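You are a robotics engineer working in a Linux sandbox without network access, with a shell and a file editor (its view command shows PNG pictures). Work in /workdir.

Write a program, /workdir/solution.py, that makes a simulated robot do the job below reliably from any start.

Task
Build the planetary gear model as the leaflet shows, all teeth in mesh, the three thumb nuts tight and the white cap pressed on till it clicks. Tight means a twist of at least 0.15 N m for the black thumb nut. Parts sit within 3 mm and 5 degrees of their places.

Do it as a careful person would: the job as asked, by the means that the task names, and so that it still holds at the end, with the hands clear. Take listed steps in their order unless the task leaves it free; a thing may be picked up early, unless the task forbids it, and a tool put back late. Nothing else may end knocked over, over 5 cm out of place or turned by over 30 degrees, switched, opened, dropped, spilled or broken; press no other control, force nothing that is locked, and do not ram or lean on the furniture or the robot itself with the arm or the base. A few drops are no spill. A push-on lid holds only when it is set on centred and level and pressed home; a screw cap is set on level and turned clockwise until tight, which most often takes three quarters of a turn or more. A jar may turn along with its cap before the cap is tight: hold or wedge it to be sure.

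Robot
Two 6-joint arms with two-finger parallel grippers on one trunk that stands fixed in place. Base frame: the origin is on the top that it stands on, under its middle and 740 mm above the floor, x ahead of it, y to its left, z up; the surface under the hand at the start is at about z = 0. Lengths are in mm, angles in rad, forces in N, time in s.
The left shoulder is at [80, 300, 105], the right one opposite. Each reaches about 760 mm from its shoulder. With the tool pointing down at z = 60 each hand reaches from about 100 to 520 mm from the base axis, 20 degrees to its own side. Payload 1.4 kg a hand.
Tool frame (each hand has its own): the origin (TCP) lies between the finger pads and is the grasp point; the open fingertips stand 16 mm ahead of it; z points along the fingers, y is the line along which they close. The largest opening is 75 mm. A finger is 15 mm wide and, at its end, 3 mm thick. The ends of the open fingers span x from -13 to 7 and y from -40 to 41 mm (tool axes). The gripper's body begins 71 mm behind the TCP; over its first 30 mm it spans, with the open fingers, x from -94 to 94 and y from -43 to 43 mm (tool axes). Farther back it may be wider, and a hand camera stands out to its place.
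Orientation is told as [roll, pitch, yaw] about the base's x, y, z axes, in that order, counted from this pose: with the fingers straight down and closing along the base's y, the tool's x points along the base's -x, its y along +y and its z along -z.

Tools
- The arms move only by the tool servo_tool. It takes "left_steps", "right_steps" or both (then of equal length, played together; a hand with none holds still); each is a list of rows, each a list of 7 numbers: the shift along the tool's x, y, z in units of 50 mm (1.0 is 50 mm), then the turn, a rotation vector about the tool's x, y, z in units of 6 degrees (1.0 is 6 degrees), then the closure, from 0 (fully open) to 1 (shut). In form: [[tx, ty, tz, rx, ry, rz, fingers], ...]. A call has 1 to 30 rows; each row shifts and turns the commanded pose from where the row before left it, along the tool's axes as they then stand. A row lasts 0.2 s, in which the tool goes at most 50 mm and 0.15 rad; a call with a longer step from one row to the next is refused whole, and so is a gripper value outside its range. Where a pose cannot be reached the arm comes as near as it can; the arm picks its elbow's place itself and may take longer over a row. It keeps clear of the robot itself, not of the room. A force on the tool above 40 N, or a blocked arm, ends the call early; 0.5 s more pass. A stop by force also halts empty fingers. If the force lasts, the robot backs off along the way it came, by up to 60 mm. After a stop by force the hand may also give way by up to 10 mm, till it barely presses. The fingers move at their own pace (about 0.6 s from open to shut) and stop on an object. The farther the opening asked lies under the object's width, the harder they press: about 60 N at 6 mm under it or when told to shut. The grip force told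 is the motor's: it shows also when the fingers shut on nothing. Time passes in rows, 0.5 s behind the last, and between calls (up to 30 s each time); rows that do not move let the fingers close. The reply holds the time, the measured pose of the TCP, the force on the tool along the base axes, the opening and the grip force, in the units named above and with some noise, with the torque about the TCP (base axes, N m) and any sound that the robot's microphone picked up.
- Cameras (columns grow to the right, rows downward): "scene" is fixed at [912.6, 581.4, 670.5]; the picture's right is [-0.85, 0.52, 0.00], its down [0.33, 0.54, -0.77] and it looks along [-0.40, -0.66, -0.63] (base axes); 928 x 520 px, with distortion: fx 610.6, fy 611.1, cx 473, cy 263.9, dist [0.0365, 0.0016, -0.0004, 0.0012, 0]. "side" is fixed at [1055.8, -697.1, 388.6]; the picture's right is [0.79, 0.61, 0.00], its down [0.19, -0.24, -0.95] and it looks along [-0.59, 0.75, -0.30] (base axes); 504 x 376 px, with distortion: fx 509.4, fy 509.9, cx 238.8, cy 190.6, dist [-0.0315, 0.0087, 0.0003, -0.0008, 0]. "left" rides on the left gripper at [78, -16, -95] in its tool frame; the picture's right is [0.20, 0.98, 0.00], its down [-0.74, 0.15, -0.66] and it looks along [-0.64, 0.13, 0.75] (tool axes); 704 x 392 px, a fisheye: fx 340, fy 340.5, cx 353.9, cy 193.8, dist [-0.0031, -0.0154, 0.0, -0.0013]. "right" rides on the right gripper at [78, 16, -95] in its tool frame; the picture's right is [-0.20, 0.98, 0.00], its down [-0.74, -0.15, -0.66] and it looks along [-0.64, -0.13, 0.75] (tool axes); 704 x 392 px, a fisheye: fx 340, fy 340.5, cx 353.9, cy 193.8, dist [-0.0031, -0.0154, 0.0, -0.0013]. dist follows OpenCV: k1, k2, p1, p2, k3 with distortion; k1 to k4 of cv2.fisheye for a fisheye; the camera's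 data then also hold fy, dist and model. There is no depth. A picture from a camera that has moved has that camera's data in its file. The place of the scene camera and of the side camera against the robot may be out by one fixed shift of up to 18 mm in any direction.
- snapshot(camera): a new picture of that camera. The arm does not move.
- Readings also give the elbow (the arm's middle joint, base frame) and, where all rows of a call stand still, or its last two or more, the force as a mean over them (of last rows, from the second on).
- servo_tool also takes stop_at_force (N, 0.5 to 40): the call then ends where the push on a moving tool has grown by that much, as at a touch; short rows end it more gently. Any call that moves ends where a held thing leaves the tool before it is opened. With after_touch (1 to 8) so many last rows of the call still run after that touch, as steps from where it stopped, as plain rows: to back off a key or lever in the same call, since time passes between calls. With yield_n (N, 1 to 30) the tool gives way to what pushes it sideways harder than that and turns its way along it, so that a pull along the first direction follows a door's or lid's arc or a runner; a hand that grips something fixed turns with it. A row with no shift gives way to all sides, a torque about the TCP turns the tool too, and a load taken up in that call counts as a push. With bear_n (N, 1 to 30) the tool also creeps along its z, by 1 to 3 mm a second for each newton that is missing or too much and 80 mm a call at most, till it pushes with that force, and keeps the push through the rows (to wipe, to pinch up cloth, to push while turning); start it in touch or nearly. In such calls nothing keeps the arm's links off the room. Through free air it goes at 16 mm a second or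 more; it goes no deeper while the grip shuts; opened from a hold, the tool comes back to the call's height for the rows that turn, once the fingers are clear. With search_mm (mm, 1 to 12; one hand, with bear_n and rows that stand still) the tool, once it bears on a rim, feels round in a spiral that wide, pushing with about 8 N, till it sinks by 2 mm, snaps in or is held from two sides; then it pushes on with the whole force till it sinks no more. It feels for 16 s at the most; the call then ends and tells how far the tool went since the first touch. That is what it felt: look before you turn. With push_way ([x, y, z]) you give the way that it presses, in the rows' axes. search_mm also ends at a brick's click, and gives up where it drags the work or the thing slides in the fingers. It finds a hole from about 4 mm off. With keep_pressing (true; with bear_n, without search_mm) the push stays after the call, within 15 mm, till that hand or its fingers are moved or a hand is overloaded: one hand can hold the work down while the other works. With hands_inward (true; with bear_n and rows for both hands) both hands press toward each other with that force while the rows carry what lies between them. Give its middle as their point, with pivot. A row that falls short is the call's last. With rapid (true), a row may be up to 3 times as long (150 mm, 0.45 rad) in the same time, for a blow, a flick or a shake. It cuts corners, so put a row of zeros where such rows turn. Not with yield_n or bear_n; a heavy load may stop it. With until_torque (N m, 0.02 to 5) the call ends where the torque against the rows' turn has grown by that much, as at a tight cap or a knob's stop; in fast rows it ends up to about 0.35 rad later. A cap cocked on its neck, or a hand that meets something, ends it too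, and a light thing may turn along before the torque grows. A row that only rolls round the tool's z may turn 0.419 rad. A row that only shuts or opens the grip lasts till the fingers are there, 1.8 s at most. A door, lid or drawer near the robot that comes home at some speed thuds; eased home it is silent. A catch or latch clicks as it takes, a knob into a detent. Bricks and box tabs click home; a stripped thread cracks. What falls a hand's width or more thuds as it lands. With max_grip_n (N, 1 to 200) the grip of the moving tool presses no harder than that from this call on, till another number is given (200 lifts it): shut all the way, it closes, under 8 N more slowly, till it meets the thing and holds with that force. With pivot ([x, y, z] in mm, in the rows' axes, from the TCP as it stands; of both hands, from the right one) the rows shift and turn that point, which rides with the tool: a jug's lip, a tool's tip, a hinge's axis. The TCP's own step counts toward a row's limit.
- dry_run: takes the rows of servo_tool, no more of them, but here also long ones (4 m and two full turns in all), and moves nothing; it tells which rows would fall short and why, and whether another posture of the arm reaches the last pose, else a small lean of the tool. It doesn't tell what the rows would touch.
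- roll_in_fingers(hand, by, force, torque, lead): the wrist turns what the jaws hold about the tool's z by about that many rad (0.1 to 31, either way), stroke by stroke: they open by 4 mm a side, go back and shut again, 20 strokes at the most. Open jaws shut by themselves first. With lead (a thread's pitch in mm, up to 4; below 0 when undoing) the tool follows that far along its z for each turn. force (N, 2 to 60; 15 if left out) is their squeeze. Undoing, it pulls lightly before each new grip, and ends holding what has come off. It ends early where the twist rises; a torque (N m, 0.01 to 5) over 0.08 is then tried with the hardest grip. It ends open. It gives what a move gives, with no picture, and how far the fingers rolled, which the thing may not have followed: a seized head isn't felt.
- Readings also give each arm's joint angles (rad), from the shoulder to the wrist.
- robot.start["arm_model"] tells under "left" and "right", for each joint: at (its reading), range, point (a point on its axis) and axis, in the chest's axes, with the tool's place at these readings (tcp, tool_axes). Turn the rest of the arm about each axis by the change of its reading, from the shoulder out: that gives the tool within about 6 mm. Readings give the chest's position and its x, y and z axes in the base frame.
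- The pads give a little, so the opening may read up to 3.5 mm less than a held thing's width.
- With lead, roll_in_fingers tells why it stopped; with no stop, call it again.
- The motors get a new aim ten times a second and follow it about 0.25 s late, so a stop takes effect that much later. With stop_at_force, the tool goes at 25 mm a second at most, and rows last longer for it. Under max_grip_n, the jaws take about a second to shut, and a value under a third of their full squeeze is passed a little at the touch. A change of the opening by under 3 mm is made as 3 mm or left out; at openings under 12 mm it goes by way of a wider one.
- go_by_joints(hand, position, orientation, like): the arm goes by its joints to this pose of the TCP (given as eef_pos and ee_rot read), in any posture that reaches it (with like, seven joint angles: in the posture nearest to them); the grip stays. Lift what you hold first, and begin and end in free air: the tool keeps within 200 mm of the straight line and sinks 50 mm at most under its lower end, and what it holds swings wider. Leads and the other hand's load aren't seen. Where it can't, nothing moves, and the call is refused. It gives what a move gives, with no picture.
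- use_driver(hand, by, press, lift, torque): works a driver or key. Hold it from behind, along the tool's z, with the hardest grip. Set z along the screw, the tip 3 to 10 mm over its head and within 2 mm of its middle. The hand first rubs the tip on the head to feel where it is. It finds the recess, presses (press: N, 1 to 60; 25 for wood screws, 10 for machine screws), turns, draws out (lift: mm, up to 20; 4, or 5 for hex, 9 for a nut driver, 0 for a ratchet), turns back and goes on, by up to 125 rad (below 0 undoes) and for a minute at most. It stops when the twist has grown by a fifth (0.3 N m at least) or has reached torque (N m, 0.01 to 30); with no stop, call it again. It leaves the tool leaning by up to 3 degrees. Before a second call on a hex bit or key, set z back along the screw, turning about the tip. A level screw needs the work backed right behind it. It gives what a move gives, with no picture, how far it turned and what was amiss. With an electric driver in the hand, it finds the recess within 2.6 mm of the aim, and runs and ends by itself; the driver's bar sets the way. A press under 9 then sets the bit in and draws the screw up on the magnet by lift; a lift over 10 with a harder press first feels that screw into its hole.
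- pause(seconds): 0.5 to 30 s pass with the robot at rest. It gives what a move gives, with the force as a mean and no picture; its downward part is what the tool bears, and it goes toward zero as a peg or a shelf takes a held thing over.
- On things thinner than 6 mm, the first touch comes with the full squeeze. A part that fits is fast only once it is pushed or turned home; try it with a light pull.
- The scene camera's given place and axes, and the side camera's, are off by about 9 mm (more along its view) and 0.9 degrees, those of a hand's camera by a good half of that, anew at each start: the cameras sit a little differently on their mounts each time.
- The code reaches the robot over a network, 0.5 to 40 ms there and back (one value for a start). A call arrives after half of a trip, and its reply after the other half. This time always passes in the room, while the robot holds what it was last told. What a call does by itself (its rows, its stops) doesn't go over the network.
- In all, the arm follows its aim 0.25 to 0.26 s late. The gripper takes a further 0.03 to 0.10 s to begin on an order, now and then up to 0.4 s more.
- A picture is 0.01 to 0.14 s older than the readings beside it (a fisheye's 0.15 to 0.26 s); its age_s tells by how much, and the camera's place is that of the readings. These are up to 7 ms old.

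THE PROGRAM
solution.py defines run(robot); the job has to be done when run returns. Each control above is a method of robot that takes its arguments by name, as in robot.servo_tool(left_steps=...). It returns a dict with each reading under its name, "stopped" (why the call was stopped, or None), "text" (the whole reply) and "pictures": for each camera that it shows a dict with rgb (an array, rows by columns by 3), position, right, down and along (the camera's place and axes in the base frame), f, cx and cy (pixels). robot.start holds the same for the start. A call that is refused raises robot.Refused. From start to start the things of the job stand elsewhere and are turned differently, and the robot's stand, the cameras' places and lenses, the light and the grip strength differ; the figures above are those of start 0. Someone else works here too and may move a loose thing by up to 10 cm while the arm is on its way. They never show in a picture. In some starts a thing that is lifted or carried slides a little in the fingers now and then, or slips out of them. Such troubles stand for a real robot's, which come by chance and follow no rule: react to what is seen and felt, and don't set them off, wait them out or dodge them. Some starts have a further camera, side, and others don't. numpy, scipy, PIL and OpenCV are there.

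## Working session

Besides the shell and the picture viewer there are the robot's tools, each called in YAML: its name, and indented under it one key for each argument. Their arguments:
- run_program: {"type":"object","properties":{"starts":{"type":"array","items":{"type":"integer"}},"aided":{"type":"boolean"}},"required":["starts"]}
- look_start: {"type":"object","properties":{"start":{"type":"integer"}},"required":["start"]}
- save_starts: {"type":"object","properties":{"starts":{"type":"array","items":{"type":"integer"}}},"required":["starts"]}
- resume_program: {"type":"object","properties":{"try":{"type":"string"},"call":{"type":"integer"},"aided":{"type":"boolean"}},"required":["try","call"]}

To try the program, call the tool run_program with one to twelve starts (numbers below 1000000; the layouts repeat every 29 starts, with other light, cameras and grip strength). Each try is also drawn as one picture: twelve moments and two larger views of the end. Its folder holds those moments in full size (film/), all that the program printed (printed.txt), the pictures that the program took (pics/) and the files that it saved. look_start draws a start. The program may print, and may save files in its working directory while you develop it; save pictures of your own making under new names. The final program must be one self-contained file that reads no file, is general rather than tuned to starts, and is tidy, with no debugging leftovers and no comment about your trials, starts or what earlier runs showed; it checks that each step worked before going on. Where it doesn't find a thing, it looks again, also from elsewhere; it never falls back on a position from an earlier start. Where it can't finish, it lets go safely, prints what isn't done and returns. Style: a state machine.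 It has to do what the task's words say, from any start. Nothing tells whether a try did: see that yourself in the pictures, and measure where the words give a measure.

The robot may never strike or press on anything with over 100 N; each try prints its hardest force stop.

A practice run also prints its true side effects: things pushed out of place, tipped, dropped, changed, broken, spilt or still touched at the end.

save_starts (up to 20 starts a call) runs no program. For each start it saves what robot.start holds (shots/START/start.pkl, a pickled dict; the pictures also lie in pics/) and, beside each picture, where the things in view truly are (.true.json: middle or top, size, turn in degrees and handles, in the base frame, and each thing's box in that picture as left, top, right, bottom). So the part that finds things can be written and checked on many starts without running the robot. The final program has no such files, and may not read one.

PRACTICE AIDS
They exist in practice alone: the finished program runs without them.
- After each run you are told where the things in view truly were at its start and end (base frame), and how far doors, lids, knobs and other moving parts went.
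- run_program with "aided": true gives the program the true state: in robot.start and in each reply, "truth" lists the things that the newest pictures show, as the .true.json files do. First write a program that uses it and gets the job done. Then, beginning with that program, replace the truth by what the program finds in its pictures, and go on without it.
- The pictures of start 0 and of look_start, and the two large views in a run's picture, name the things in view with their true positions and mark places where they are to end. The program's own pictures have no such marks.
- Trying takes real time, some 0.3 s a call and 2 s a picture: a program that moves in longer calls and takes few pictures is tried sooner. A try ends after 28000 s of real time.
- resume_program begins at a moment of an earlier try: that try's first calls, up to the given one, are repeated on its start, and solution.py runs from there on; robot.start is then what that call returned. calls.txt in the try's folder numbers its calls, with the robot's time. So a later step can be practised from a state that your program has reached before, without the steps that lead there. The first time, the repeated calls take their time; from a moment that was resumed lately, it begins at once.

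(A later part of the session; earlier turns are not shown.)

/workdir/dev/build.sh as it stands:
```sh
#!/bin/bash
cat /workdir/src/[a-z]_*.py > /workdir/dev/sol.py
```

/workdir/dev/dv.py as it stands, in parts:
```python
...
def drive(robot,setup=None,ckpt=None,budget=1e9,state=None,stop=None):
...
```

```bash
cd /workdir; cat src/d_arm.py src/e_parts.py
```

```text
# ---------------------------------------------------------------- one arm

JOINTS = [0, 1, 3, 4, 5, 6]                                      # the third of the seven readings is fixed
STIFFNESS = np.array([70.0, 70.0, 60.0, 20.0, 12.0, 12.0])       # N m / rad
DRAG = np.array([6.0, 22.0, 18.0, 21.0, 16.0, 12.0]) / 1000      # a moving joint trails its command by this
SAG = np.array([0.0, 5.0, 5.0, 0.0, 0.0, 0.0]) / 1000            # the joint's weight pulls it this far
BREAKAWAY = np.array([13.0, 52.0, 38.0, 30.0, 28.0, 21.0]) / 1000  # the least one-row pulse that moves a joint
PULSE_GAIN = np.array([0.5, 0.9, 0.9, 0.55, 0.6, 0.55])          # motion for each rad of pulse beyond that
LONGEST_TAP = np.array([30, 18, 18, 30, 30, 30]) / 1000          # the most that one pulse is asked to do
SCATTER = np.array([1.2, 4.0, 8.0, 2.2, 2.0, 1.5]) / 1000         # how much the motion of one pulse varies
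PLAY = np.array([3.0, 1.5, 1.5, 3.0, 3.0, 3.0]) / 1000           # what no calibration tells of a joint
STRETCHED = 0.62                                                  # below this the elbow is too straight to work with
FOLDED = np.array([0.0, -0.35, 1.45, 1.25, 1.57, 0.0])            # the hand drawn in, above the leaflet
PARKED, ACROSS = -0.9, 1.5                                        # the folded arm swung outwards or inwards
FINGERTIP = np.array([5.5, 0.0, 18.3])                            # the leaning fingers' lowest point
TURNING_DRAG = 0.12                                               # N m that the joints' friction shows in a turn
OPEN = 75.0
ROW_UNITS = np.repeat([50, 6 * DEG], 3)
GRAIN = np.repeat([0.1, 0.001], 3)                                # rows count in whole steps of this size


class Arm:
    """One arm, with what its camera has shown of where the hand truly is.

    errors holds the shift of the arm's base (3), the joints' offsets (6) and the step from the
    camera's nominal mount to its true one (6).
    """

    def __init__(self, robot, side):
        self.robot, self.side = robot, side
        model, chest = robot.start["arm_model"][side], np.array(robot.start["chest position"])
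        self.zero = np.array(model["at"])[JOINTS]
        self.limits = np.array(model["range"])[JOINTS]
        self.pivots = np.array(model["point"])[JOINTS] + chest
        self.spindles = np.array(model["axis"])[JOINTS]
        self.spindles /= norm(self.spindles, axis=1, keepdims=True)
        self.tip = frame(model["tcp"] + chest, Rotation.from_matrix(np.transpose(model["tool_axes"])).as_matrix())
        s = self.outwards = 1 if side == "left" else -1
        axes = [[0.2017 * s, -0.7392, -0.6426], [0.9794, 0.1527 * s, 0.1319 * s], [0, -0.656, 0.7548]]
        self.mount = frame((78, -16 * s, -95), Rotation.from_matrix(axes).as_matrix())
        self.errors = np.zeros(15)
        self.cover = np.diag(np.square([22, 22, 5] + [2.5 * DEG] * 6 + [6] * 3 + [0.6 * DEG] * 3))
        self.breakaway = np.array([BREAKAWAY, BREAKAWAY])
        self.balance, self.heard = 1.0, ""
        self.read(robot.start)
        self.aim, self.command = self.joints, self.chain(self.joints)[0]
        self.closure = 1 - min(self.opening / OPEN, 1)

    # -- kinematics

    def chain(self, joints):
        """The tool's pose by the nominal model, and its Jacobian."""
        pose, pivots, spindles = np.eye(4), [], []
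        for pivot, spindle, angle in zip(self.pivots, self.spindles, joints - self.zero):
            pivots.append(carry(pose, pivot))
            spindles.append(pose[:3, :3] @ spindle)
            axes = turned(spindle * angle)
            pose = pose @ frame(pivot - axes @ pivot, axes)
        pose = pose @ self.tip
        return pose, np.hstack([np.cross(spindles, pose[:3, 3] - pivots), spindles]).T

    def tool_at(self, joints, errors=None):
        errors = self.errors if errors is None else errors
        return frame(errors[:3]) @ self.chain(joints + errors[3:9])[0]

    def camera_at(self, joints, errors=None):
        errors = self.errors if errors is None else errors
        return self.tool_at(joints, errors) @ nudged(self.mount, errors[9:])

    @property
    def tool(self):
        return self.tool_at(self.joints)

    def miss(self, goal, joints):
        """Shift and turn from the tool to the goal, and the Jacobian there."""
        pose, jacobian = self.chain(joints + self.errors[3:9])
        return np.r_[goal[:3, 3] - pose[:3, 3] - self.errors[:3], turn_of(goal[:3, :3] @ pose[:3, :3].T)], jacobian

    def joints_for(self, goal, near=None):
        joints = np.array(self.aim if near is None else near)
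        scale = np.array([1, 1, 1, 200, 200, 200])
        for _ in range(50):
            miss, jacobian = self.miss(goal, joints)
            miss, jacobian = miss * scale, jacobian * scale[:, None]
            if norm(miss) < 1e-3:
                return self.limits.mean(1) + wrap(joints - self.limits.mean(1))
            step = np.linalg.solve(jacobian.T @ jacobian + 0.01 * np.eye(6), jacobian.T @ miss)
            joints += step * min(1, 0.3 / np.abs(step).max())
        raise Trouble(f"the {self.side} arm cannot reach {goal[:3, 3].round()}")

    def room(self, goal):
        """How far from its limit the tightest joint would be at this pose."""
        try:
            joints = self.joints_for(goal, self.zero)
        except Trouble:
            return -1.0
        return min((joints - self.limits[:, 0]).min(), (self.limits[:, 1] - joints).min(), 0.55 * (joints[2] - STRETCHED))

    def eased(self, goal):
        """The pose, leaning outwards as much more as the arm needs to reach it."""
        across = self.bearing_to(goal[:3, 3]) + np.pi / 2
        for lean in np.arange(0, 40, 2) * DEG:
            pose = swung(goal, goal[:3, 3], polar(-lean, across))
            if self.room(pose) > 0.03:
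                return pose
        raise Trouble(f"the {self.side} arm cannot reach {goal[:3, 3].round()}")

    def bearing_to(self, place):
        way = place[:2] - self.pivots[0, :2] - self.errors[:2]
        return np.arctan2(way[1], way[0])

    # -- readings and commands

    def read(self, reply):
        rough = np.array(reply[f"{self.side}_joint angles"])[JOINTS]
        pose, jacobian = self.chain(rough)
        rows = jacobian[:3]
        gap = reply[f"{self.side}_eef_pos"] - pose[:3, 3]
        self.joints = rough + rows.T @ np.linalg.solve(rows @ rows.T + 200 ** 2 * np.eye(3), gap)
        self.opening = reply[f"{self.side}_gripper_width"]
        self.squeeze = reply[f"{self.side}_gripper_force"]
        self.force = np.array(reply[f"{self.side}_force"])
        self.moment = np.array(reply[f"{self.side}_moment"])
        self.heard += str(reply.get("heard", ""))

    def play(self, path, opening=None, **options):
        """Commands the joint vectors of the path, a row each, with more rows where a step is too long."""
        if opening is not None:
            self.closure = float(np.clip(1 - opening / OPEN, 0, 1))
        longest = np.array([45, 0.135]) * (3 if options.get("rapid") else 1)
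        aims = [self.aim]
        for joints in np.clip(path, self.limits[:, 0] + 0.003, self.limits[:, 1] - 0.003):
            step = step_between(self.chain(aims[-1])[0], self.chain(joints)[0])
            pieces = int(max(norm(step[:3]) / longest[0], norm(step[3:]) / longest[1])) + 1
            aims += list(np.linspace(aims[-1], joints, pieces + 1)[1:])
        for start in range(1, len(aims), 30):
            rows = []
            for self.aim in aims[start:start + 30]:
                step = np.round(step_between(self.command, self.chain(self.aim)[0]) / GRAIN) * GRAIN
                self.command = nudged(self.command, step)
                rows.append([*(step / ROW_UNITS).tolist(), self.closure])
            reply = self.robot.servo_tool(**{f"{self.side}_steps": rows}, **options)
            self.read(reply)
            if reply["stopped"]:
                self.aim, self.command = self.joints, self.chain(self.joints)[0]
                raise Trouble(f"the {self.side} arm was stopped: {reply['stopped']}")

    def wait(self, seconds=0.5):
        self.read(self.robot.pause(seconds=seconds))

    def path_to(self, goal, stride, start=None):
        """Joint vectors along the straight line from the tool to the goal."""
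        joints = self.joints if start is None else start
        pose = self.tool_at(joints)
        step = step_between(pose, goal)
        count = int(max(norm(step[:3]) / stride, norm(step[3:]) / (stride / 280))) + 1
        path = []
        for share in np.arange(1, count + 1) / count:
            joints = self.joints_for(nudged(pose, step * share), joints)
            path.append(joints)
        return path

    def lead(self, path):
        """The commands that make the joints keep to the path in spite of their friction."""
        ways = np.diff([self.joints] + list(path), axis=0)
        sense = np.clip((0.5 * ways + 0.1 * ways.sum(0)) / 0.002, -1, 1)
        return list(path + sense * DRAG - SAG)

    def move(self, *goals, stride=30, opening=None):
        """Goes through the goals in straight lines and lets the joints rest at the last."""
        path = []
        for goal in goals:
            path += self.path_to(goal, stride, path[-1] if path else None)
        commands = self.lead(path)
        self.play(commands + [commands[-1], path[-1] - SAG], opening)

    def swing(self, poses, opening):
        """Sets the fingers and then goes briskly through the poses, a row each."""
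        path = []
        for pose in poses:
            path.append(self.joints_for(pose, path[-1] if path else self.joints))
        commands = self.lead(path)
        self.play([self.aim] + commands + [commands[-1], path[-1] - SAG], opening, rapid=True)

    def travel(self, goal, height, opening=None):
        """Goes up to the height, across, and down to the goal."""
        corners = [raised(pose, height - pose[2, 3]) for pose in (self.tool, goal) if pose[2, 3] < height - 5]
        self.move(*[self.eased(pose) for pose in corners + [goal]], opening=opening)

    def fold(self, swing):
        """Draws the arm in and swings it about its base."""
        self.play([np.r_[self.aim[0], FOLDED[1:]]] + [np.r_[swing, FOLDED[1:]]] * 2)

    def bend_for(self, joints, point, force):
        """How far the command must lie beyond the joints for the tool to press down at the point."""
        pose, jacobian = self.chain(joints + self.errors[3:9])
        lever = point - pose[:3, 3] - self.errors[:3]
        return jacobian.T @ np.r_[-UP, np.cross(lever, -UP)] * force / 1000 / STIFFNESS

    def press(self, goal, point, force):
        """Presses straight down at the point, with the given force once the tool is at the goal."""
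        joints = self.joints_for(goal, self.joints)
        command = joints - SAG + self.bend_for(joints, point, force)
        try:
            self.play(list(np.linspace(self.aim, command, 9)[1:]) + [command] * 4)
        except Trouble:
            pass                    # a hard press ends as a blocked arm
        self.relax()

    def relax(self):
        """Takes back the command to where the joints are."""
        for _ in range(2):
            self.play(list(np.linspace(self.aim, self.joints - SAG, 3)[1:]))

    def twist(self, middle, angle, torque):
        """Turns what the fingers hold slowly clockwise about an upright axis; tells whether it met the torque."""
        path = []
        for share in np.arange(1, 17) / 16:
            path.append(self.joints_for(swung(self.tool, middle, -share * angle * UP), path[-1] if path else self.joints))
        try:
            self.play(self.lead(path), until_torque=torque)
        except Trouble as stop:
            if "torque" not in str(stop):
                raise
            return True
        return self.moment[2] > torque + TURNING_DRAG

    def miss_below(self, goal, point):
        """The miss and the Jacobian of a point of the tool, as they would be after a drop by the shoulder alone."""
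        miss, jacobian = self.miss(goal, self.joints)
        shift, drop = np.eye(6), np.eye(6)
        shift[:3, 3:] = np.cross(goal[:3, :3] @ point, np.eye(3))
        shoulder = shift @ jacobian[:, 1]
        drop[:, 2] = -shoulder / shoulder[2]
        drop[2, 2] = 1
        return drop @ shift @ miss, drop @ shift @ jacobian

    def settle(self, goal, across, heights, tilt=1.2 * DEG, yaw=1.2 * DEG, point=(0, 0, 0), tries=12, wary=False):
        """Taps the joints, which stick, with short pulses till the point hovers between the heights over the goal.

        If wary, it ends as soon as the point has sunk below the goal or something is heard.
        """
        scale, heard = 1 / np.array([across, across, np.ptp(heights) / 2, tilt, tilt, yaw]), self.heard
        for taps in range(tries):
            miss, jacobian = self.miss_below(goal, point)
            if wary and taps and (miss[2] > 0.5 or self.heard != heard):
                return False
            miss[2] += np.mean(heights)
            miss, jacobian = miss * scale, jacobian * scale[:, None]
            if max(norm(miss[:2]), abs(miss[2]), np.abs(miss[3:]).max()) < 1:
                return True
            self.tap(self.likeliest_step(miss, jacobian))
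        return False

    def tap(self, step):
        """Moves the joints by about the step, and learns how hard each has to be tapped."""
        side, before = (step > 0).astype(int), self.joints
        wanted = np.minimum(0.85 * np.abs(step), LONGEST_TAP)
        size = self.breakaway[side, range(6)] + wanted / PULSE_GAIN
        self.play([before - SAG + np.sign(step) * size, before - SAG + 0.5 * step], rapid=True)
        short = wanted - np.sign(step) * (self.joints - before)
        learnt = np.clip(0.5 * short / PULSE_GAIN, -0.007, 0.004) + 0.05 * BREAKAWAY * (short > 0.6 * wanted)
        self.breakaway[side, range(6)] += learnt * (step != 0)
        self.breakaway = np.clip(self.breakaway, 0.5 * BREAKAWAY, 1.6 * BREAKAWAY + 0.004)

    @staticmethod
    def likeliest_step(miss, jacobian):
        """The step, of as few joints as may be, that most likely leaves each part of the miss under one."""
        def solved(moving):
            step = np.zeros(6)
            step[moving] = np.linalg.lstsq(jacobian[:, moving], miss, rcond=None)[0]
            return step

        def risk(step):
            doubt = np.hypot(norm(jacobian * (SCATTER * (step != 0) + 0.15 * np.abs(step)), axis=1), 0.15)
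            left = np.maximum(np.abs(miss - jacobian @ step) - 0.7, 0)
            return np.sum(0.5 * (left / doubt) ** 2 + np.log1p(doubt ** 2) / 2 + left)

        return min((solved((choice >> np.arange(6)) % 2 == 1) for choice in range(1, 64)), key=risk)

    def lower(self, depth, force):
        """Lowers the tool by the shoulder alone, which keeps it on its line, and leans on what it meets."""
        rest, lever = self.joints - SAG, -self.chain(self.joints)[1][2, 1]
        leads = np.linspace(DRAG[1], 1.5 * DRAG[1] + depth / lever + force * lever / 1000 / STIFFNESS[1], 6)
        self.play([rest + lead * np.eye(6)[1] for lead in (*leads, leads[-1])])

    def grip(self, opening, force=200):
        self.play([self.aim] * (6 if force < 200 else 2), opening, max_grip_n=force)

    # -- the hand's camera

    def look(self, blank=True):
        self.wait()
        picture = self.robot.snapshot(camera=self.side)["pictures"][self.side]
        view = View(picture, self.camera_at(self.joints), self.balance)
        if blank:
            view.blank_fingers(self.tool, self.opening)
        return view

    def learn(self, effect, expected, fit, prior):
        """Corrects the errors by a fit that was made with the given prior covariance."""
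        gain = self.cover @ effect.T @ inv(prior)
        self.errors = self.errors + gain @ step_between(expected, fit.pose)
        self.cover = self.cover - gain @ (prior - fit.cover) @ gain.T

    def effect(self, pose, camera_at):
        """How a fixed thing seems to move with each of the errors."""
        camera = camera_at(self.errors)
        return np.array([step_between(pose, camera @ inv(camera_at(self.errors + step)) @ pose)
                         for step in np.eye(15) * 1e-4]).T / 1e-4

    def find_plate(self, view, stack, plate, others=()):
        """Finds the plate, whose pose is the world's anchor, with what is on it, and learns the arm's errors."""
        effect = self.effect(plate, lambda errors: self.camera_at(self.joints, errors))
        play = effect[:, 3:9] * PLAY
        for slack in (1, 25):
            prior = effect @ self.cover @ effect.T + slack * (play @ play.T + spread(0.5, 0.5, 0.1 * DEG, 0.1 * DEG))
            fit = view.track(stack, plate, prior, others, tries=4 if prior[0, 0] > 25 else 1)
            if fit.support > 0.55 and fit.count > 50:
                self.learn(effect, plate, fit, prior)
                camera = self.camera_at(self.joints)
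                seen, view.pose = camera @ inv(view.pose) @ fit.pose, camera
                return seen
        return None

    def find_fingers(self):
        """Learns how the camera sits on the hand from the outline of the open fingers."""
        view, tool = self.look(blank=False), self.tool
        effect = self.effect(tool, lambda errors: tool @ nudged(self.mount, errors[9:]))
        prior = effect @ self.cover @ effect.T + spread(0.1, 0.1, 0.3 * DEG, 0.3 * DEG)
        fit = view.track(OPEN_FINGERS, tool, prior, tries=4)
        if fit.support < 0.8:
            return False
        self.learn(effect, tool, fit, prior)
        return True


# ---------------------------------------------------------------- the kit

BOARD = 9.0               # the kit board's thickness; it lies on the top that the robot stands on


class Part:
    """One kind of part.

    The fingers close on it at hold (in its own frame, their tips' lowest point), where it is width
    wide; radius bounds it, and it lies rest above the board.
    """

    def __init__(self, name, shape, blob, radius, width, hold, squeeze=50, rest=0.0):
        self.name, self.shape, self.blob, self.radius = name, shape, blob, radius
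        self.width, self.hold, self.squeeze, self.rest = width, np.array(hold, float), squeeze, rest


CARRIER_BLOB = Blob(135, [ring_edge(12, 6)] + repeated([line_edge((-16, 0, 6), (-40, 0, 6), 4)], 3),
                    repeated([ring_edge(36, 3, arc=(-25 * DEG, 25 * DEG))], 3), 0.12, 3)
RING_BLOB = Blob(354, [ring_edge(73, 15)], [ring_edge(40, 8), ring_edge(102, 8)], 0.2)
A_BEARING = Part("bearing", BEARING, Blob(4, [ring_edge(10, 8)], [ring_edge(21, 6)], 0.06), 14, 28, (0, 0, -0.5))
THE_SUN = Part("sun gear", SUN, Blob(46, [ring_edge(16, 15)], [ring_edge(42, 8)], 0.2), 25.5, 50.5, (0, 0, 3))
A_PLANET = Part("planet gear", PLANET, Blob(199, [ring_edge(16, 15)], [ring_edge(38, 8)], 0.1), 25.5, 50.5, (0, 0, 3))
THE_RING = Part("ring gear", RING, RING_BLOB, 78, 13, (0, 71.5, 3))
THE_CARRIER = Part("carrier", CARRIER, CARRIER_BLOB, 54, 14, (-27, 0, -0.2), rest=8)
A_NUT = Part("thumb nut", NUT, Blob("black", [ring_edge(7, 10)], [ring_edge(25, 7)], 0.25), 12, 24, (0, 0, 4))
THE_WHEEL = Part("hand wheel", WHEEL, Blob(24, [ring_edge(22, 9)], [ring_edge(42, 6)], 0.2), 27, 54, (0, 0, 4.5))
THE_CAP = Part("white cap", CAP, Blob("white", [ring_edge(6, 9)], [ring_edge(22, 7)], 0.4), 10, 20, (0, 0, 3), 35)
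PARTS = [A_BEARING, THE_SUN, A_PLANET, THE_RING, THE_CARRIER, A_NUT, THE_WHEEL, THE_CAP]

THREAD, PITCH = 6.0, 0.9  # a nut set on its stud has this far to go, and goes this far for each turn of the hand
TIGHT = 0.3               # N m; twice what is asked


class Gate:
    """A height on a part's way down where it meets a pin's tip, a shoulder or teeth.

    It has to be within play of its line there, and is through once it is bite deeper.
    """

    def __init__(self, height, play, bite=2.0):
        self.height, self.play, self.bite = height, play, bite


class Job:
    """One part to be fitted on the plate, at the slot (x, y), till its underside is at the height seat.

    After its gates it is pushed with the forces pushes in turn. Its turn has to be right within twist.
    The hand's heading at the slot is free, or one of headings (in the plate's frame).
    """

    def __init__(self, part, slot, gates, seat, pushes, twist=5 * DEG, headings=None):
        self.part, self.slot, self.gates, self.seat = part, np.array(slot), gates, seat
        self.pushes, self.twist, self.headings = pushes, twist, headings
        self.failures = self.searches = self.looks = 0

    def at(self, height, yaw=0.0):
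        return upright((*self.slot, height), yaw)


def leaflet_steps():
    """The leaflet's steps; the jobs within one step may be done in any order."""
    centre, firm, light = (0, 0), (22, 26, 32, 38), (6, 12)
    gear_top, neck_top, hex_top, shaft_top = GEAR_SEAT + np.array([17, 38, 52, 60])
    stud, bearing = Gate(STUD_TOP, 1.5), Gate(SEAT + 8, 0.5, 0.7)
    return [
        [Job(A_BEARING, centre, [Gate(CENTRE_TOP, 0.4, 0.7)], SEAT, firm)]
        + [Job(A_BEARING, at, [stud, Gate(SHOULDER, 0.4, 0.7)], SEAT, firm) for at in STUDS],
        [Job(THE_SUN, centre, [Gate(CENTRE_TOP, 1.0), bearing], GEAR_SEAT, light + firm)],
        [Job(A_PLANET, at, [stud, Gate(gear_top, 0.7), bearing], GEAR_SEAT, light + firm, 1.5 * DEG,
             np.arctan2(at[1], at[0]) + np.r_[-30:31:6, 150:211:6] * DEG) for at in (STUDS[1], STUDS[2], STUDS[0])],
        [Job(THE_RING, centre, [Gate(gear_top, 0.5, 4)], 0, light + (18,), 0.5 * DEG, np.arange(30, 360, 120) * DEG)],
        [Job(THE_CARRIER, centre, [Gate(shaft_top, 1.0), Gate(STUD_TOP, 0.4, 3)], SHOULDER, light, 0.5 * DEG,
             np.arange(0, 360, 120) * DEG)],
        [Job(A_NUT, at, [Gate(STUD_TOP, 0.5, 2.5)], SHOULDER + 6, light) for at in (STUDS[0], STUDS[2], STUDS[1])],
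        [Job(THE_WHEEL, centre, [Gate(shaft_top, 1.0), Gate(hex_top, 0.5)], neck_top, light + firm, 1.5 * DEG)],
        [Job(THE_CAP, centre, [Gate(shaft_top, 0.4)], hex_top + 0.7, (12,) + firm)],
    ]
```

```bash
cd /workdir; sed -n 1,330p src/f_builder.py
```

```text
# ---------------------------------------------------------------- the work, as a state machine

TRAVEL = 122.0            # at this height of the TCP, what the fingers hold clears everything on the board
ASIDE = 130.0             # how far the leaflet is slid out of the working arm's way
STROKE = 155.0            # the longest slide with one pinch
SLOPE = (LEAFLET_TOP - LEAFLET_FOOT) / norm(LEAFLET_TOP - LEAFLET_FOOT)
PATIENCE = 6              # so many mishaps with one part, or apart from the parts, end the work
ROUND_NUT = 34.0          # the fingers' opening between two strokes on a nut

# A part that stays on top of a gate is tried again like this: ahead and sideways (mm), and turned (in twists).
FEELS = [(0, 0, 0), (0, 0, 0), (0, 0, 1.5), (0, 0, -1.5), (-0.8, 0, 0), (0.8, 0, 0), (0, 0.8, 0), (0, -0.8, 0)]


def hand_pose(place, heading, lean):
    return frame(place, hand_axes(heading * DEG, lean * DEG))


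def heading_of(tool):
    return np.arctan2(-tool[0, 1], tool[1, 1])


def grasp_pose(part, middle, heading, lean):
    """The tool's pose for holding the part whose underside's middle is given."""
    axes = hand_axes(heading, lean)
    return frame(carry(upright(middle, heading), part.hold - (3, 0, 0)) - axes @ FINGERTIP, axes)


def on_level(pose, eye, height):
    """The upright pose at the given height that lies on the line of sight to the pose."""
    way = pose[:3, 3] - eye
    return upright(eye + way * (height - eye[2]) / way[2], yaw_of(pose))


def apart(first, second):
    """The level distance between two poses."""
    return norm(first[:2, 3] - second[:2, 3])


def ready_pose(arm):
    return hand_pose((400, arm.outwards * 300, 150), 0, 15)


class Builder:
    """Each state is a method that returns the next state."""

    def __init__(self, robot):
        self.robot = robot
        self.arms = [Arm(robot, "right"), Arm(robot, "left")]
        self.practised = []       # the arms that have learnt their errors close to the plate
        self.steps = leaflet_steps()
        self.built = []           # (part, pose on the plate)
        self.loose = []           # (part, pose) of what waits on the board
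        self.places = []          # poses to look at for a part that is missing
        self.plate = self.scene_camera = self.leaflet = self.leaflet_home = None
        self.balance = 1.0
        self.arm = self.job = None
        self.spot = self.turn = self.lean = None    # where the part lies; the hand's turn and lean on it
        self.held = None          # the part's pose in the tool's frame
        self.base = None          # the plate's pose by the hand's newest picture
        self.yaw = None           # the turn that the part is to have on the plate
        self.engaged = False      # whether the part may be stuck on its slot, and so must not be lifted
        self.misses = self.mishaps = 0

    def advance(self, state):
        """Runs one state; after a mishap, tells where to go on."""
        try:
            return state()
        except (Trouble, self.robot.Refused) as trouble:
            print(f"{state.__name__}: {trouble}")
        if state in (self.survey, self.calibrate, self.take_stock, self.change_arms, self.look_round, self.tidy_up):
            self.mishaps += 1
            if self.mishaps < PATIENCE:
                return state
        else:
            self.job.failures += 1
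            if self.job.failures <= PATIENCE + 1:
                return self.recover
        return self.report

    # -- the fixed camera

    def scene(self):
        return View(self.robot.snapshot(camera="scene")["pictures"]["scene"], self.scene_camera, self.balance)

    def stack(self, without=None):
        """The plate with what is on it."""
        return Stack([(PLATE, np.eye(4))] + [(part.shape, pose) for part, pose in self.built if pose is not without])

    def survey(self):
        """Finds the plate, which from then on is the anchor for all cameras and both arms."""
        view = self.scene()
        spots = view.scan(PLATE_BLOB, np.array([450, 0, BOARD + PLATE_TOP]), (200, 320), 8, 100)
        fits = [view.track(PLATE, spot @ upright((0, 0, 0), turn), spread(6, 8, DEG, 5 * DEG))
                for spot in spots[:2] for turn in np.arange(4) * np.pi / 2]
        if not fits or max(fit.support for fit in fits) < 0.7:
            raise Trouble("the plate is not in the scene picture")
        seen = max(fits, key=lambda fit: fit.support).pose
        self.plate = on_level(seen, view.pose[:3, 3], BOARD + PLATE_TOP)
        self.scene_camera = self.plate @ inv(seen) @ view.pose
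        self.balance = view.balance_on(seen)
        return self.calibrate

    def calibrate(self):
        """Shows each hand's camera its own fingers and then the plate from several sides."""
        for arm in self.arms:
            s, sightings = arm.outwards, 0
            if arm.joints[1] < 0:
                self.unfold(arm)
            arm.move(hand_pose((330, s * 400, 130), s * 20, 0), hand_pose((250, s * 450, 80), s * 38, -5))
            if not (arm.find_fingers() or arm.find_fingers()):
                raise Trouble(f"the {arm.side} camera does not show the fingers")
            arm.move(hand_pose((330, s * 400, 140), s * 20, 10))
            for x, y, z, heading, lean in ((420, 220, 110, 60, 28), (470, 190, 105, 85, 33), (380, 180, 120, 45, 23)):
                arm.move(hand_pose((x, s * y, z), -s * heading, lean))
                view = arm.look()
                seen = arm.find_plate(view, self.stack(), self.plate)
                if seen is not None:
                    arm.balance, sightings = view.balance_on(seen), sightings + 1
            arm.move(ready_pose(arm))
            if sightings < 2:
                raise Trouble(f"the {arm.side} camera does not show the plate")
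            arm.fold(PARKED)
        self.leaflet = self.leaflet_home = self.find_leaflet(self.scene())
        return self.take_stock

    def find_leaflet(self, view, near=None):
        guesses = [near] if near is not None else view.scan(LEAFLET_BLOB, np.array([280, 0, 0]), (96, 240), 8, 60)[:3]
        fits = [view.track(LEAFLET, guess, spread(10, 4, 0.7 * DEG, 3 * DEG), tries=3) for guess in guesses]
        if not fits or max(fit.support for fit in fits) < 0.6:
            if near is None:
                raise Trouble("the leaflet is not in the scene picture")
            return self.find_leaflet(view)
        return on_level(max(fits, key=lambda fit: fit.support).pose, view.pose[:3, 3], 0)

    def gap_to_plate(self, place):
        return np.abs(carry(inv(self.plate), place)[:2]).max() - 88

    def take_stock(self):
        """Notes where the parts that are still wanted lie."""
        view, self.loose = self.scene(), []
        for part in sorted(PARTS, key=lambda part: -part.radius):
            wanted = sum(job.part is part for step in self.steps for job in step)
            middle = np.r_[self.plate[:2, 3] + (25, 0), BOARD + part.rest]
            spots = view.scan(part.blob, middle, (175, 480), 3 if part.radius < 20 else 5, 2 * part.radius)
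            spots = [spot for spot in spots if self.gap_to_plate(spot[:3, 3]) > part.radius - 8
                     and all(apart(spot, place) > part.radius + other.radius - 8 for other, place in self.loose)]
            self.loose += [(part, spot) for spot in spots[:wanted]]
        return self.choose_job

    def look_round(self):
        """For a part that is missing: first the fixed camera looks again, then the hands, all over the board."""
        self.job.searches += 1
        if self.job.searches > 2:
            print(f"no {self.job.part.name} is to be found")
            return self.tidy_up
        if self.job.searches == 2:
            self.places = [upright((*self.plate[:2, 3] + (x, y), BOARD)) for y in (-330, -170, 170, 330) for x in (-50, 90)]
            return self.choose_job
        if self.arm:
            self.withdraw(0)
        self.take_stock()
        if self.arm:
            self.unfold(self.arm)
        return self.choose_job

    # -- the leaflet's stand, which is in the way of either arm

    def slide_leaflet(self, arm, goal):
        """Pinches the leaflet's top edge and slides its stand along the board to the goal."""
        s = arm.outwards
        arm.fold(ACROSS)
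        self.leaflet = self.find_leaflet(self.scene(), self.leaflet)
        way = np.clip(goal[1, 3] - self.leaflet[1, 3], -STROKE, STROKE)
        goal = frame((0, self.leaflet[1, 3] + way - goal[1, 3], 0)) @ goal
        along = s * 35 - way / 2 - self.leaflet[1, 3]
        pinch = frame(LEAFLET_TOP - 10 * SLOPE + (0, np.clip(along, -150, 150), 0),
                      turned([0, np.arctan2(SLOPE[0], SLOPE[2]), 0]) @ hand_axes(-s * 90 * DEG, 35 * DEG))
        arm.move(self.leaflet @ frame(65 * SLOPE) @ pinch)
        try:
            arm.move(self.leaflet @ pinch, stride=15)
            arm.settle(self.leaflet @ pinch, 3, (-3, 3), 2 * DEG, 2 * DEG, tries=4)
            arm.grip(0, 40)
            if arm.opening > 1.2:
                self.leaflet = self.find_leaflet(self.scene(), self.leaflet)
                pinch = inv(self.leaflet) @ arm.tool
                ahead = frame((0, self.leaflet[1, 3] - goal[1, 3], 0)) @ goal
                arm.move(raised(ahead @ pinch, 4), raised(goal @ pinch, 4), goal @ pinch, stride=10)
                self.leaflet = goal
        finally:
            arm.grip(OPEN)
            arm.move(frame(65 * SLOPE) @ arm.tool, stride=15)
            arm.play([np.r_[ACROSS, FOLDED[1:]]])
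            arm.fold(0)
        self.leaflet = self.find_leaflet(self.scene(), self.leaflet)

    def bring_leaflet(self, arm, y):
        goal = upright((self.leaflet_home[0, 3] + 12, y, 0), yaw_of(self.leaflet_home))
        self.leaflet = self.find_leaflet(self.scene(), self.leaflet)
        for _ in range(4):
            if apart(self.leaflet, goal) > 22:
                self.slide_leaflet(arm, goal)
        if apart(self.leaflet, goal) > 30:
            raise Trouble("the leaflet's stand does not slide")

    def withdraw(self, swing):
        """Takes the working arm up and away from the board."""
        if self.arm.joints[1] > 0:
            self.arm.travel(ready_pose(self.arm), TRAVEL, OPEN)
        self.arm.fold(swing)

    @staticmethod
    def unfold(arm):
        arm.fold(0)
        arm.play([arm.joints_for(ready_pose(arm))])

    def change_arms(self):
        """Parks one arm and makes room for the other, which then learns its errors close to the plate."""
        arm = self.arm_for(self.spot)
        if self.arm:
            self.withdraw(PARKED)
        self.arm, s = arm, arm.outwards
        self.bring_leaflet(arm, -s * ASIDE)
        self.unfold(arm)
        if arm not in self.practised:
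            for x, y, z, heading, lean in ((0, 0, 120, 35, 30), (30, 45, 115, -10, 30), (-10, 0, 115, 70, 33)):
                arm.move(arm.eased(hand_pose((*self.plate[:2, 3] + (x, s * y), z), -s * heading, lean)))
                arm.find_plate(arm.look(), self.stack(), self.plate)
            self.practised.append(arm)
        return self.find_part

    # -- choosing, finding and taking a part

    def arm_for(self, spot):
        aside = spot[1, 3] - self.plate[1, 3]
        return self.arm if self.arm and abs(aside) < 100 else self.arms[int(aside > 0)]

    def choose_job(self):
        self.steps = [step for step in self.steps if step]
        if not self.steps:
            return self.tidy_up
        if self.job not in self.steps[0]:
            self.job, self.places = self.steps[0][0], []
        spots = [spot for part, spot in self.loose if part is self.job.part] or self.places
        if not spots:
            return self.look_round
        self.spot = min(spots, key=lambda spot: (self.arm_for(spot) is not (self.arm or self.arms[0]),
                                                 apart(spot, self.plate)))
        self.loose = [(part, spot) for part, spot in self.loose if spot is not self.spot]
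        self.places = [place for place in self.places if place is not self.spot]
        arm = self.arm_for(self.spot)
        if self.job.part is A_BEARING and not self.job.looks:
            self.job = min(self.steps[0], key=lambda job: norm(carry(self.plate, (*job.slot, 0)) - arm.pivots[0]))
        return self.find_part if arm is self.arm else self.change_arms

    def at_slot(self, pose, within):
        return apart(pose, self.plate @ self.job.at(0)) < within

    def slot_heading(self):
        """The hand's heading at the slot: of those that the job allows, the nearest to the arm's own."""
        bearing = self.arm.bearing_to(carry(self.plate, (*self.job.slot, 0)))
        if self.job.headings is None:
            return bearing
        turns = wrap(self.job.headings + yaw_of(self.plate) - bearing)
        return bearing + turns[np.abs(turns).argmin()]

    def pick_headings(self):
        """The hand's headings at the part, first those where the open fingers have the most room."""
        part, bearing = self.job.part, self.arm.bearing_to(self.spot[:3, 3])
        if part is THE_CARRIER:
            return [bearing + wrap(yaw_of(self.spot) - bearing, 120 * DEG)]
        if self.at_slot(self.spot, 10):
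            return [self.slot_heading()]
        others = self.loose + [(other, self.plate @ pose) for other, pose in self.built]

        def crowding(heading):
            fingers = carry(upright(self.spot[:3, 3], heading), part.hold + np.outer((1, -1), (0, part.width / 2 + 13, 0)))
            gaps = [norm(finger[:2] - pose[:2, 3]) - other.radius for finger in fingers for other, pose in others]
            if self.spot[2, 3] < BOARD + PLATE_TOP / 2:
                gaps += [self.gap_to_plate(finger) for finger in fingers]
            return max(0, 14 - min(gaps, default=14)) + 4 * abs(heading - bearing)

        return sorted(bearing + np.arange(-75, 76, 15) * DEG, key=crowding)

    def plan_grasp(self):
        """Chooses the hand's turn on the part, and the least lean that leaves the arm room there and at the slot."""
        job, heading = self.job, self.slot_heading()
        swing = {THE_WHEEL: 30, A_PLANET: 9}.get(job.part, 4) * DEG
        top = carry(self.plate, (*job.slot, job.gates[0].height + 5))
        for pick in self.pick_headings():
            poses = [(self.spot[:3, 3] + 10 * UP, pick), (top, heading - swing), (top, heading + swing)]
            for room, lean in product((0.14, 0.05), np.arange(20, 45) * DEG):
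                if all(self.arm.room(grasp_pose(job.part, place, way, lean)) > room for place, way in poses):
                    self.turn, self.lean = pick - yaw_of(self.spot), lean
                    return
        raise Trouble(f"the {job.part.name} is out of the {self.arm.side} arm's reach")

    def grasp_at(self, height):
        return grasp_pose(self.job.part, self.spot[:3, 3] + height * UP, yaw_of(self.spot) + self.turn, self.lean)

    def guesses(self, view):
        """Poses where the part may be, the likeliest first: on its slot, or lying about on some level."""
        job, part = self.job, self.job.part
        if self.at_slot(self.spot, 60):
            for height in np.arange(job.seat, job.gates[0].height + 4, 5):
                yield self.plate @ job.at(height)
        for level in dict.fromkeys((BOARD + part.rest, BOARD, 0, BOARD + PLATE_TOP)):
            spots = view.scan(part.blob, np.r_[self.spot[:2, 3], level], (129, 129), 3, 2 * part.radius)
            yield from sorted(spots, key=lambda spot: apart(spot, self.spot))[:4]

    def make_out(self, view):
        """The pose of a part of the wanted kind, not yet built in, that the picture shows."""
        part, eye = self.job.part, view.pose[:3, 3]
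        done = [self.plate @ pose for other, pose in self.built if other is part]
        for guess in self.guesses(view):
            fit = view.track(part.shape, guess, spread(4, 3, 0.4 * DEG, 5 * DEG), [(self.stack(), self.plate)],
                             part is THE_CARRIER)
            if (fit.support > 0.7 and fit.count > 24
                    and all(apart(on_level(fit.pose, eye, pose[2, 3]), pose) > part.radius for pose in done)):
                return upright(fit.pose[:3, 3], yaw_of(fit.pose))
        return None

    def find_part(self):
        """Looks for the part from above the place where it is thought to be."""
        arm, job = self.arm, self.job
        job.looks += 1
        if job.looks > 4 * PATIENCE:
            print(f"the {job.part.name} cannot be got hold of")
            return self.tidy_up
        self.plan_grasp()
        by_plate = self.gap_to_plate(self.spot[:3, 3]) < 10
```

```bash
cd /workdir; sed -n 331,700p src/f_builder.py
```

```text
        arm.travel(self.grasp_at(100 - self.spot[2, 3] if by_plate else 50), TRAVEL, OPEN)
        view = arm.look()
        if by_plate:
            arm.find_plate(view, self.stack(), self.plate)
        found = self.make_out(view)
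        if found is None:
            return self.choose_job
        moved, self.spot = apart(found, self.spot), found
        self.loose = [(part, spot) for part, spot in self.loose if part is not job.part or apart(spot, found) > 20]
        if self.arm_for(found) is not arm:
            return self.change_arms
        return self.take_part if moved < 20 else self.find_part

    def take_part(self):
        arm, job, part = self.arm, self.job, self.job.part
        self.plan_grasp()
        on_plate = self.gap_to_plate(self.spot[:3, 3]) < 0
        arm.move(self.grasp_at(14), stride=10, opening=min(OPEN, part.width + (14 if on_plate else 22)))
        fit = arm.look().track(part.shape, self.spot, spread(2, 2, 0.4 * DEG, 2 * DEG), [(self.stack(), self.plate)])
        if fit.support < 0.55:
            return self.find_part
        self.spot = upright(fit.pose[:3, 3], yaw_of(fit.pose))
        arm.move(self.grasp_at(6), stride=4)
        if part.hold[2] > 0 or self.spot[2, 3] > BOARD + 4:
            arm.settle(self.grasp_at(0), 1.2, (-1, 1), yaw=2 * DEG, point=FINGERTIP)
        else:
            arm.settle(self.grasp_at(0), 1.2, (1, 7), yaw=2 * DEG, point=FINGERTIP)
            arm.lower(1 - arm.miss(self.grasp_at(0), arm.joints)[0][2], 1)
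        self.held = inv(arm.tool) @ self.spot
        self.engaged = self.at_slot(self.spot, 4) and self.spot[2, 3] < self.plate[2, 3] + job.gates[-1].height - 1
        arm.grip(0, part.squeeze)
        if self.engaged:
            self.yaw = yaw_of(inv(self.plate) @ self.spot)
            self.sight()
            return self.push_home
        arm.heard = ""
        arm.move(raised(arm.tool, 12), stride=6)
        self.see_held(arm.look(), self.plate, 2.5)
        return self.carry_part

    def see_held(self, view, plate, doubt):
        """Measures how the part sits in the fingers."""
        arm, part = self.arm, self.job.part
        if abs(arm.opening + 1 - part.width) < 4:
            for size, least in ((doubt, 0.6), (3 * doubt, 0.5), (6, 0.5)):
                fit = view.track(part.shape, arm.tool @ self.held, spread(size, size, size * DEG, 2 * size * DEG),
                                 [(self.stack(), plate)])
                if fit.support > least:
                    self.held = inv(arm.tool) @ fit.pose
                    return
        raise Trouble(f"the {part.name} does not show in the fingers")

    # -- fitting it

    def tool_for(self, height, turn=0.0):
        """The tool's pose that has the held part at this height above its slot."""
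        return self.base @ self.job.at(height, self.yaw + turn) @ inv(self.held)

    def offset(self):
        """Where the held part is: off the slot's axis (x, y) and above the plate (z)."""
        return carry(inv(self.base), (self.arm.tool @ self.held)[:3, 3]) - (*self.job.slot, 0)

    def gates_ahead(self):
        return [gate for gate in self.job.gates if self.offset()[2] > gate.height - gate.bite]

    def look_at_plate(self, pose):
        """A picture in which the plate has been found; the job's part is at about the given pose."""
        view = self.arm.look()
        seen = self.arm.find_plate(view, self.stack(), self.plate, [(self.job.part.shape, pose)])
        if seen is None:
            raise Trouble("the plate does not show in the hand's picture")
        self.base = seen
        return view

    def sight(self):
        """Measures the plate and the held part in one picture."""
        view = self.look_at_plate(self.arm.tool @ self.held)
        self.see_held(view, self.base, 1)
        return view

    def free_yaw(self):
        """The part's turn on the plate when the hand has its heading at the slot."""
        return wrap(self.slot_heading() - heading_of(self.base @ inv(self.held)))

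    def carry_part(self):
        self.base = self.plate
        self.yaw = self.free_yaw()
        self.arm.travel(self.tool_for(max(self.job.gates[0].height, STUD_TOP) + 14), TRAVEL)
        view = self.sight()
        self.yaw, self.misses = self.meshing_yaw(view, self.free_yaw()), 0
        return self.line_up

    def phase(self, view, kind, shape):
        """The turn, within one pitch of the shape's marks, of the gears of a kind that are on the plate."""
        total = 0
        for pose in (pose for part, pose in self.built if part is kind):
            others = [(self.stack(pose), self.base), (self.job.part.shape, self.arm.tool @ self.held)]
            fit = view.track(shape, self.base @ pose, spread(0.4, 0.4, 0.3 * DEG, DEG), others, False, 0)
            total += fit.support * fit.count * np.exp(1j * shape.fold * yaw_of(inv(self.base) @ fit.pose))
        return np.angle(total) / shape.fold

    def meshing_yaw(self, view, yaw):
        """The turn nearest to the given one at which the held part fits those on the plate."""
        part = self.job.part
        if part is A_PLANET:
            return yaw + wrap(-self.phase(view, THE_SUN, SUN) - yaw, 24 * DEG)
        if part is THE_RING:
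            return yaw + wrap(self.phase(view, A_PLANET, PLANET) / 3 + 4 * DEG - yaw, 8 * DEG)
        if part is THE_CARRIER:
            return yaw + wrap(-yaw, 120 * DEG)
        if part is THE_WHEEL:
            return yaw + wrap(self.phase(view, THE_SUN, SHANK) - yaw, 60 * DEG)
        return yaw

    def line_up(self):
        """Brings the part to hover just over the next gate, by sight."""
        arm, job = self.arm, self.job
        if self.gates_ahead() and self.offset()[2] > self.gates_ahead()[0].height + 15:
            arm.move(self.tool_for(self.gates_ahead()[0].height + 9), stride=5)
            self.sight()
        if not self.gates_ahead():
            return self.push_home
        gate, feel = self.gates_ahead()[0], FEELS[self.misses]
        aside = frame(turned(heading_of(arm.tool) * UP) @ (*feel[:2], 0))
        for _ in range(4):
            goal = aside @ self.tool_for(gate.height, feel[2] * job.twist)
            settled = arm.settle(goal, gate.play, (2.5, 8), yaw=job.twist, point=self.held[:3, 3], wary=True)
            if settled and gate.play > 0.9:
                break
            self.sight()
            miss = arm.miss_below(aside @ self.tool_for(gate.height), self.held[:3, 3])[0]
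            if gate not in self.gates_ahead():
                return self.line_up
            if norm(miss[:2]) < gate.play + 0.2:
                break
        return self.pass_gate

    def pass_gate(self):
        """Lowers the part with a light push; where it stays on top, it is tried again a little differently."""
        arm, job = self.arm, self.job
        gate = (self.gates_ahead() or job.gates[-1:])[0]
        arm.lower(self.offset()[2] - gate.height + gate.bite + 2, 3)
        arm.relax()
        view = self.sight()
        if gate in self.gates_ahead() and not job.part.hold[:2].any():
            arm.press(raised(arm.tool, -2), (arm.tool @ self.held)[:3, 3], 8)
            view = self.sight()
        self.misses = self.misses + 1 if gate in self.gates_ahead() else 0
        if self.misses == len(FEELS):
            raise Trouble(f"the {job.part.name} does not go on")
        if self.misses and job.part in (A_PLANET, THE_RING):
            self.yaw = self.meshing_yaw(view, self.yaw)
        return self.line_up

    def push_home(self):
        """Pushes harder and harder till the part is down; the cap has to be heard to click."""
        arm, job = self.arm, self.job
        self.engaged = True
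        seat = job.seat + (THREAD if job.part is A_NUT else 0)
        for force in job.pushes:
            arm.press(self.tool_for(min(seat, self.offset()[2])), carry(self.base, (*job.slot, seat)), force)
            self.sight()
            if job.part is THE_CAP:
                if self.offset()[2] < seat + 1.8 and ("snap" in arm.heard or "click" in arm.heard):
                    return self.let_go
            elif self.offset()[2] < seat + 1:
                return self.run_nut_down if job.part is A_NUT else self.let_go
        if job.part in (THE_RING, THE_CARRIER):
            return self.let_go      # held at one side and loose on its seat, it may drop the rest of the way
        raise Trouble(f"the {job.part.name} does not go home")

    # -- a nut's strokes

    def nut_pose(self, height, turn):
        """The tool's pose round the nut, turned from the arm's own heading."""
        middle = carry(self.base, (*self.job.slot, height))
        return grasp_pose(A_NUT, middle, self.arm.bearing_to(middle) + turn, 35 * DEG)

    def run_nut_down(self):
        """Spins the nut down in brisk strokes, with a grip so light that it slips rather than strains the stud."""
        arm, job = self.arm, self.job
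        height = min(self.offset()[2], job.seat + THREAD)
        half = max((half for half in np.arange(10, 39, 2) * DEG
                    if min(arm.room(self.nut_pose(height, turn)) for turn in (half, -half)) > 0.1), default=10 * DEG)
        shares = np.linspace(0, 1, int(2 * half / 0.24) + 2)[1:]
        arm.grip(ROUND_NUT)
        arm.move(self.nut_pose(height, 0), stride=10)
        trim, turn = np.zeros(3), 0.0
        while height > job.seat + 0.2:
            start, middle = self.nut_pose(height, half), carry(self.base, (*job.slot, height))
            arm.swing([frame(share * trim) @ self.nut_pose(height, turn + share * (half - turn)) for share in shares],
                      ROUND_NUT)
            miss = arm.miss(start, arm.joints)[0][:3]
            trim += 0.6 * miss
            if norm(miss) > 3:
                arm.settle(start, 2, (-2, 2), 2 * DEG, 4 * DEG, FINGERTIP)
                miss = arm.miss(start, arm.joints)[0][:3]
            across = start[:3, 1]
            start = frame(across * (across @ miss) - miss) @ start
            arm.swing([swung(start, middle, -2 * half * share * UP) for share in shares], A_NUT.width - 2)
            height, turn = height - PITCH * half / np.pi, -half
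        return self.tighten_nut

    def tighten_nut(self):
        """Slow strokes with the full grip, till two in a row meet the torque."""
        arm, job, half, stops = self.arm, self.job, 25 * DEG, 0
        for _ in range(30):
            arm.grip(ROUND_NUT)
            arm.move(self.nut_pose(job.seat, half), stride=20)
            arm.settle(self.nut_pose(job.seat, half), 1.2, (-1.2, 1.2), 2 * DEG, 4 * DEG, FINGERTIP)
            arm.grip(0)
            self.held = inv(arm.tool) @ self.base @ job.at(job.seat)
            if abs(arm.opening + 1 - A_NUT.width) > 4:
                raise Trouble("the thumb nut is not in the fingers")
            stops = stops + 1 if arm.twist(carry(self.base, (*job.slot, job.seat)), 2 * half, TIGHT) else 0
            arm.relax()
            if stops == 2:
                return self.let_go
        raise Trouble("the thumb nut does not get tight")

    # -- letting go

    def release(self):
        """Opens the fingers and raises them; tells where the part was."""
        arm = self.arm
        pose = arm.tool if self.held is None else arm.tool @ self.held
        arm.grip(max(arm.opening, self.job.part.width + 10))
        self.spot, self.held, self.engaged = upright(pose[:3, 3], yaw_of(pose)), None, False
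        arm.move(arm.eased(raised(arm.tool, 25)), stride=6)

    def let_go(self):
        """Lets go, and sees that the part stays at its place."""
        job, shape = self.job, self.job.part.shape
        self.release()
        view = self.look_at_plate(self.spot)
        home = job.at(job.seat, yaw_of(inv(self.base) @ self.spot))
        fit = view.track(shape, self.base @ home, spread(1, 2, DEG, 3 * DEG), [(self.stack(), self.base)],
                         job.part is THE_CARRIER)
        off = step_between(self.base @ home, fit.pose)
        if fit.support < 0.5 or norm(off[:2]) > 2.5 or off[2] > 1.5 or norm(off[3:5]) > 4 * DEG:
            raise Trouble(f"the {job.part.name} does not sit at its place")
        self.built.append((job.part, job.at(job.seat)))
        self.steps[0].remove(job)
        return self.choose_job

    def put_back(self):
        """Lowers the held part to where it was taken from."""
        arm, goal = self.arm, self.spot @ inv(self.held)
        if apart(arm.tool, goal) > 10:
            arm.travel(raised(goal, 14), TRAVEL)
        arm.settle(goal, 3, (1, 9), 3 * DEG, 5 * DEG, tries=5)
        arm.lower(1 - arm.miss(goal, arm.joints)[0][2], 1)

    def recover(self):
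        """After a mishap with a part: carries it again, or lets go of it and takes it afresh from where it is."""
        arm, job = self.arm, self.job
        arm.relax()
        if self.held is not None and arm.opening > 3 and not self.engaged:
            if job.failures % 2 and job.failures < PATIENCE and abs(arm.opening + 1 - job.part.width) < 4:
                return self.carry_part
            self.put_back()
        spot, lost = self.spot, self.held is not None
        self.release()
        if not lost:
            self.spot = spot
        elif not self.at_slot(self.spot, 10):
            self.spot[2, 3] = BOARD
        return self.find_part if job.failures < PATIENCE else self.tidy_up

    # -- the end

    def tidy_up(self):
        """Puts the leaflet back and takes the hands away."""
        if self.arm:
            self.withdraw(0)
            self.bring_leaflet(self.arm, self.leaflet_home[1, 3])
            self.arm.fold(PARKED)
        return self.report

    def report(self):
        left = [job.part.name for step in self.steps for job in step]
        print(f"Not done: {', '.join(left)}." if left else "The model is built.")
        for arm in self.arms:
            if arm.closure > 0:
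                try:
                    arm.grip(OPEN)
                except (Trouble, self.robot.Refused) as trouble:
                    print(trouble)


def run(robot):
    builder = Builder(robot)
    state = builder.survey
    while state:
        state = builder.advance(state)
```

```bash
cd /workdir; dev/build.sh; cat > solution.py <<'E'
import sys; sys.path.insert(0,'/workdir/dev')
from dv import *
def run(robot):
    drive(robot, budget=11000)
E
cp dev/sol.py dev/sol_022.py; df -h /workdir | tail -1; du -sh runs
```

```text
/dev/vda        252G  3.2G   78G   4% /
1.5G	runs
```

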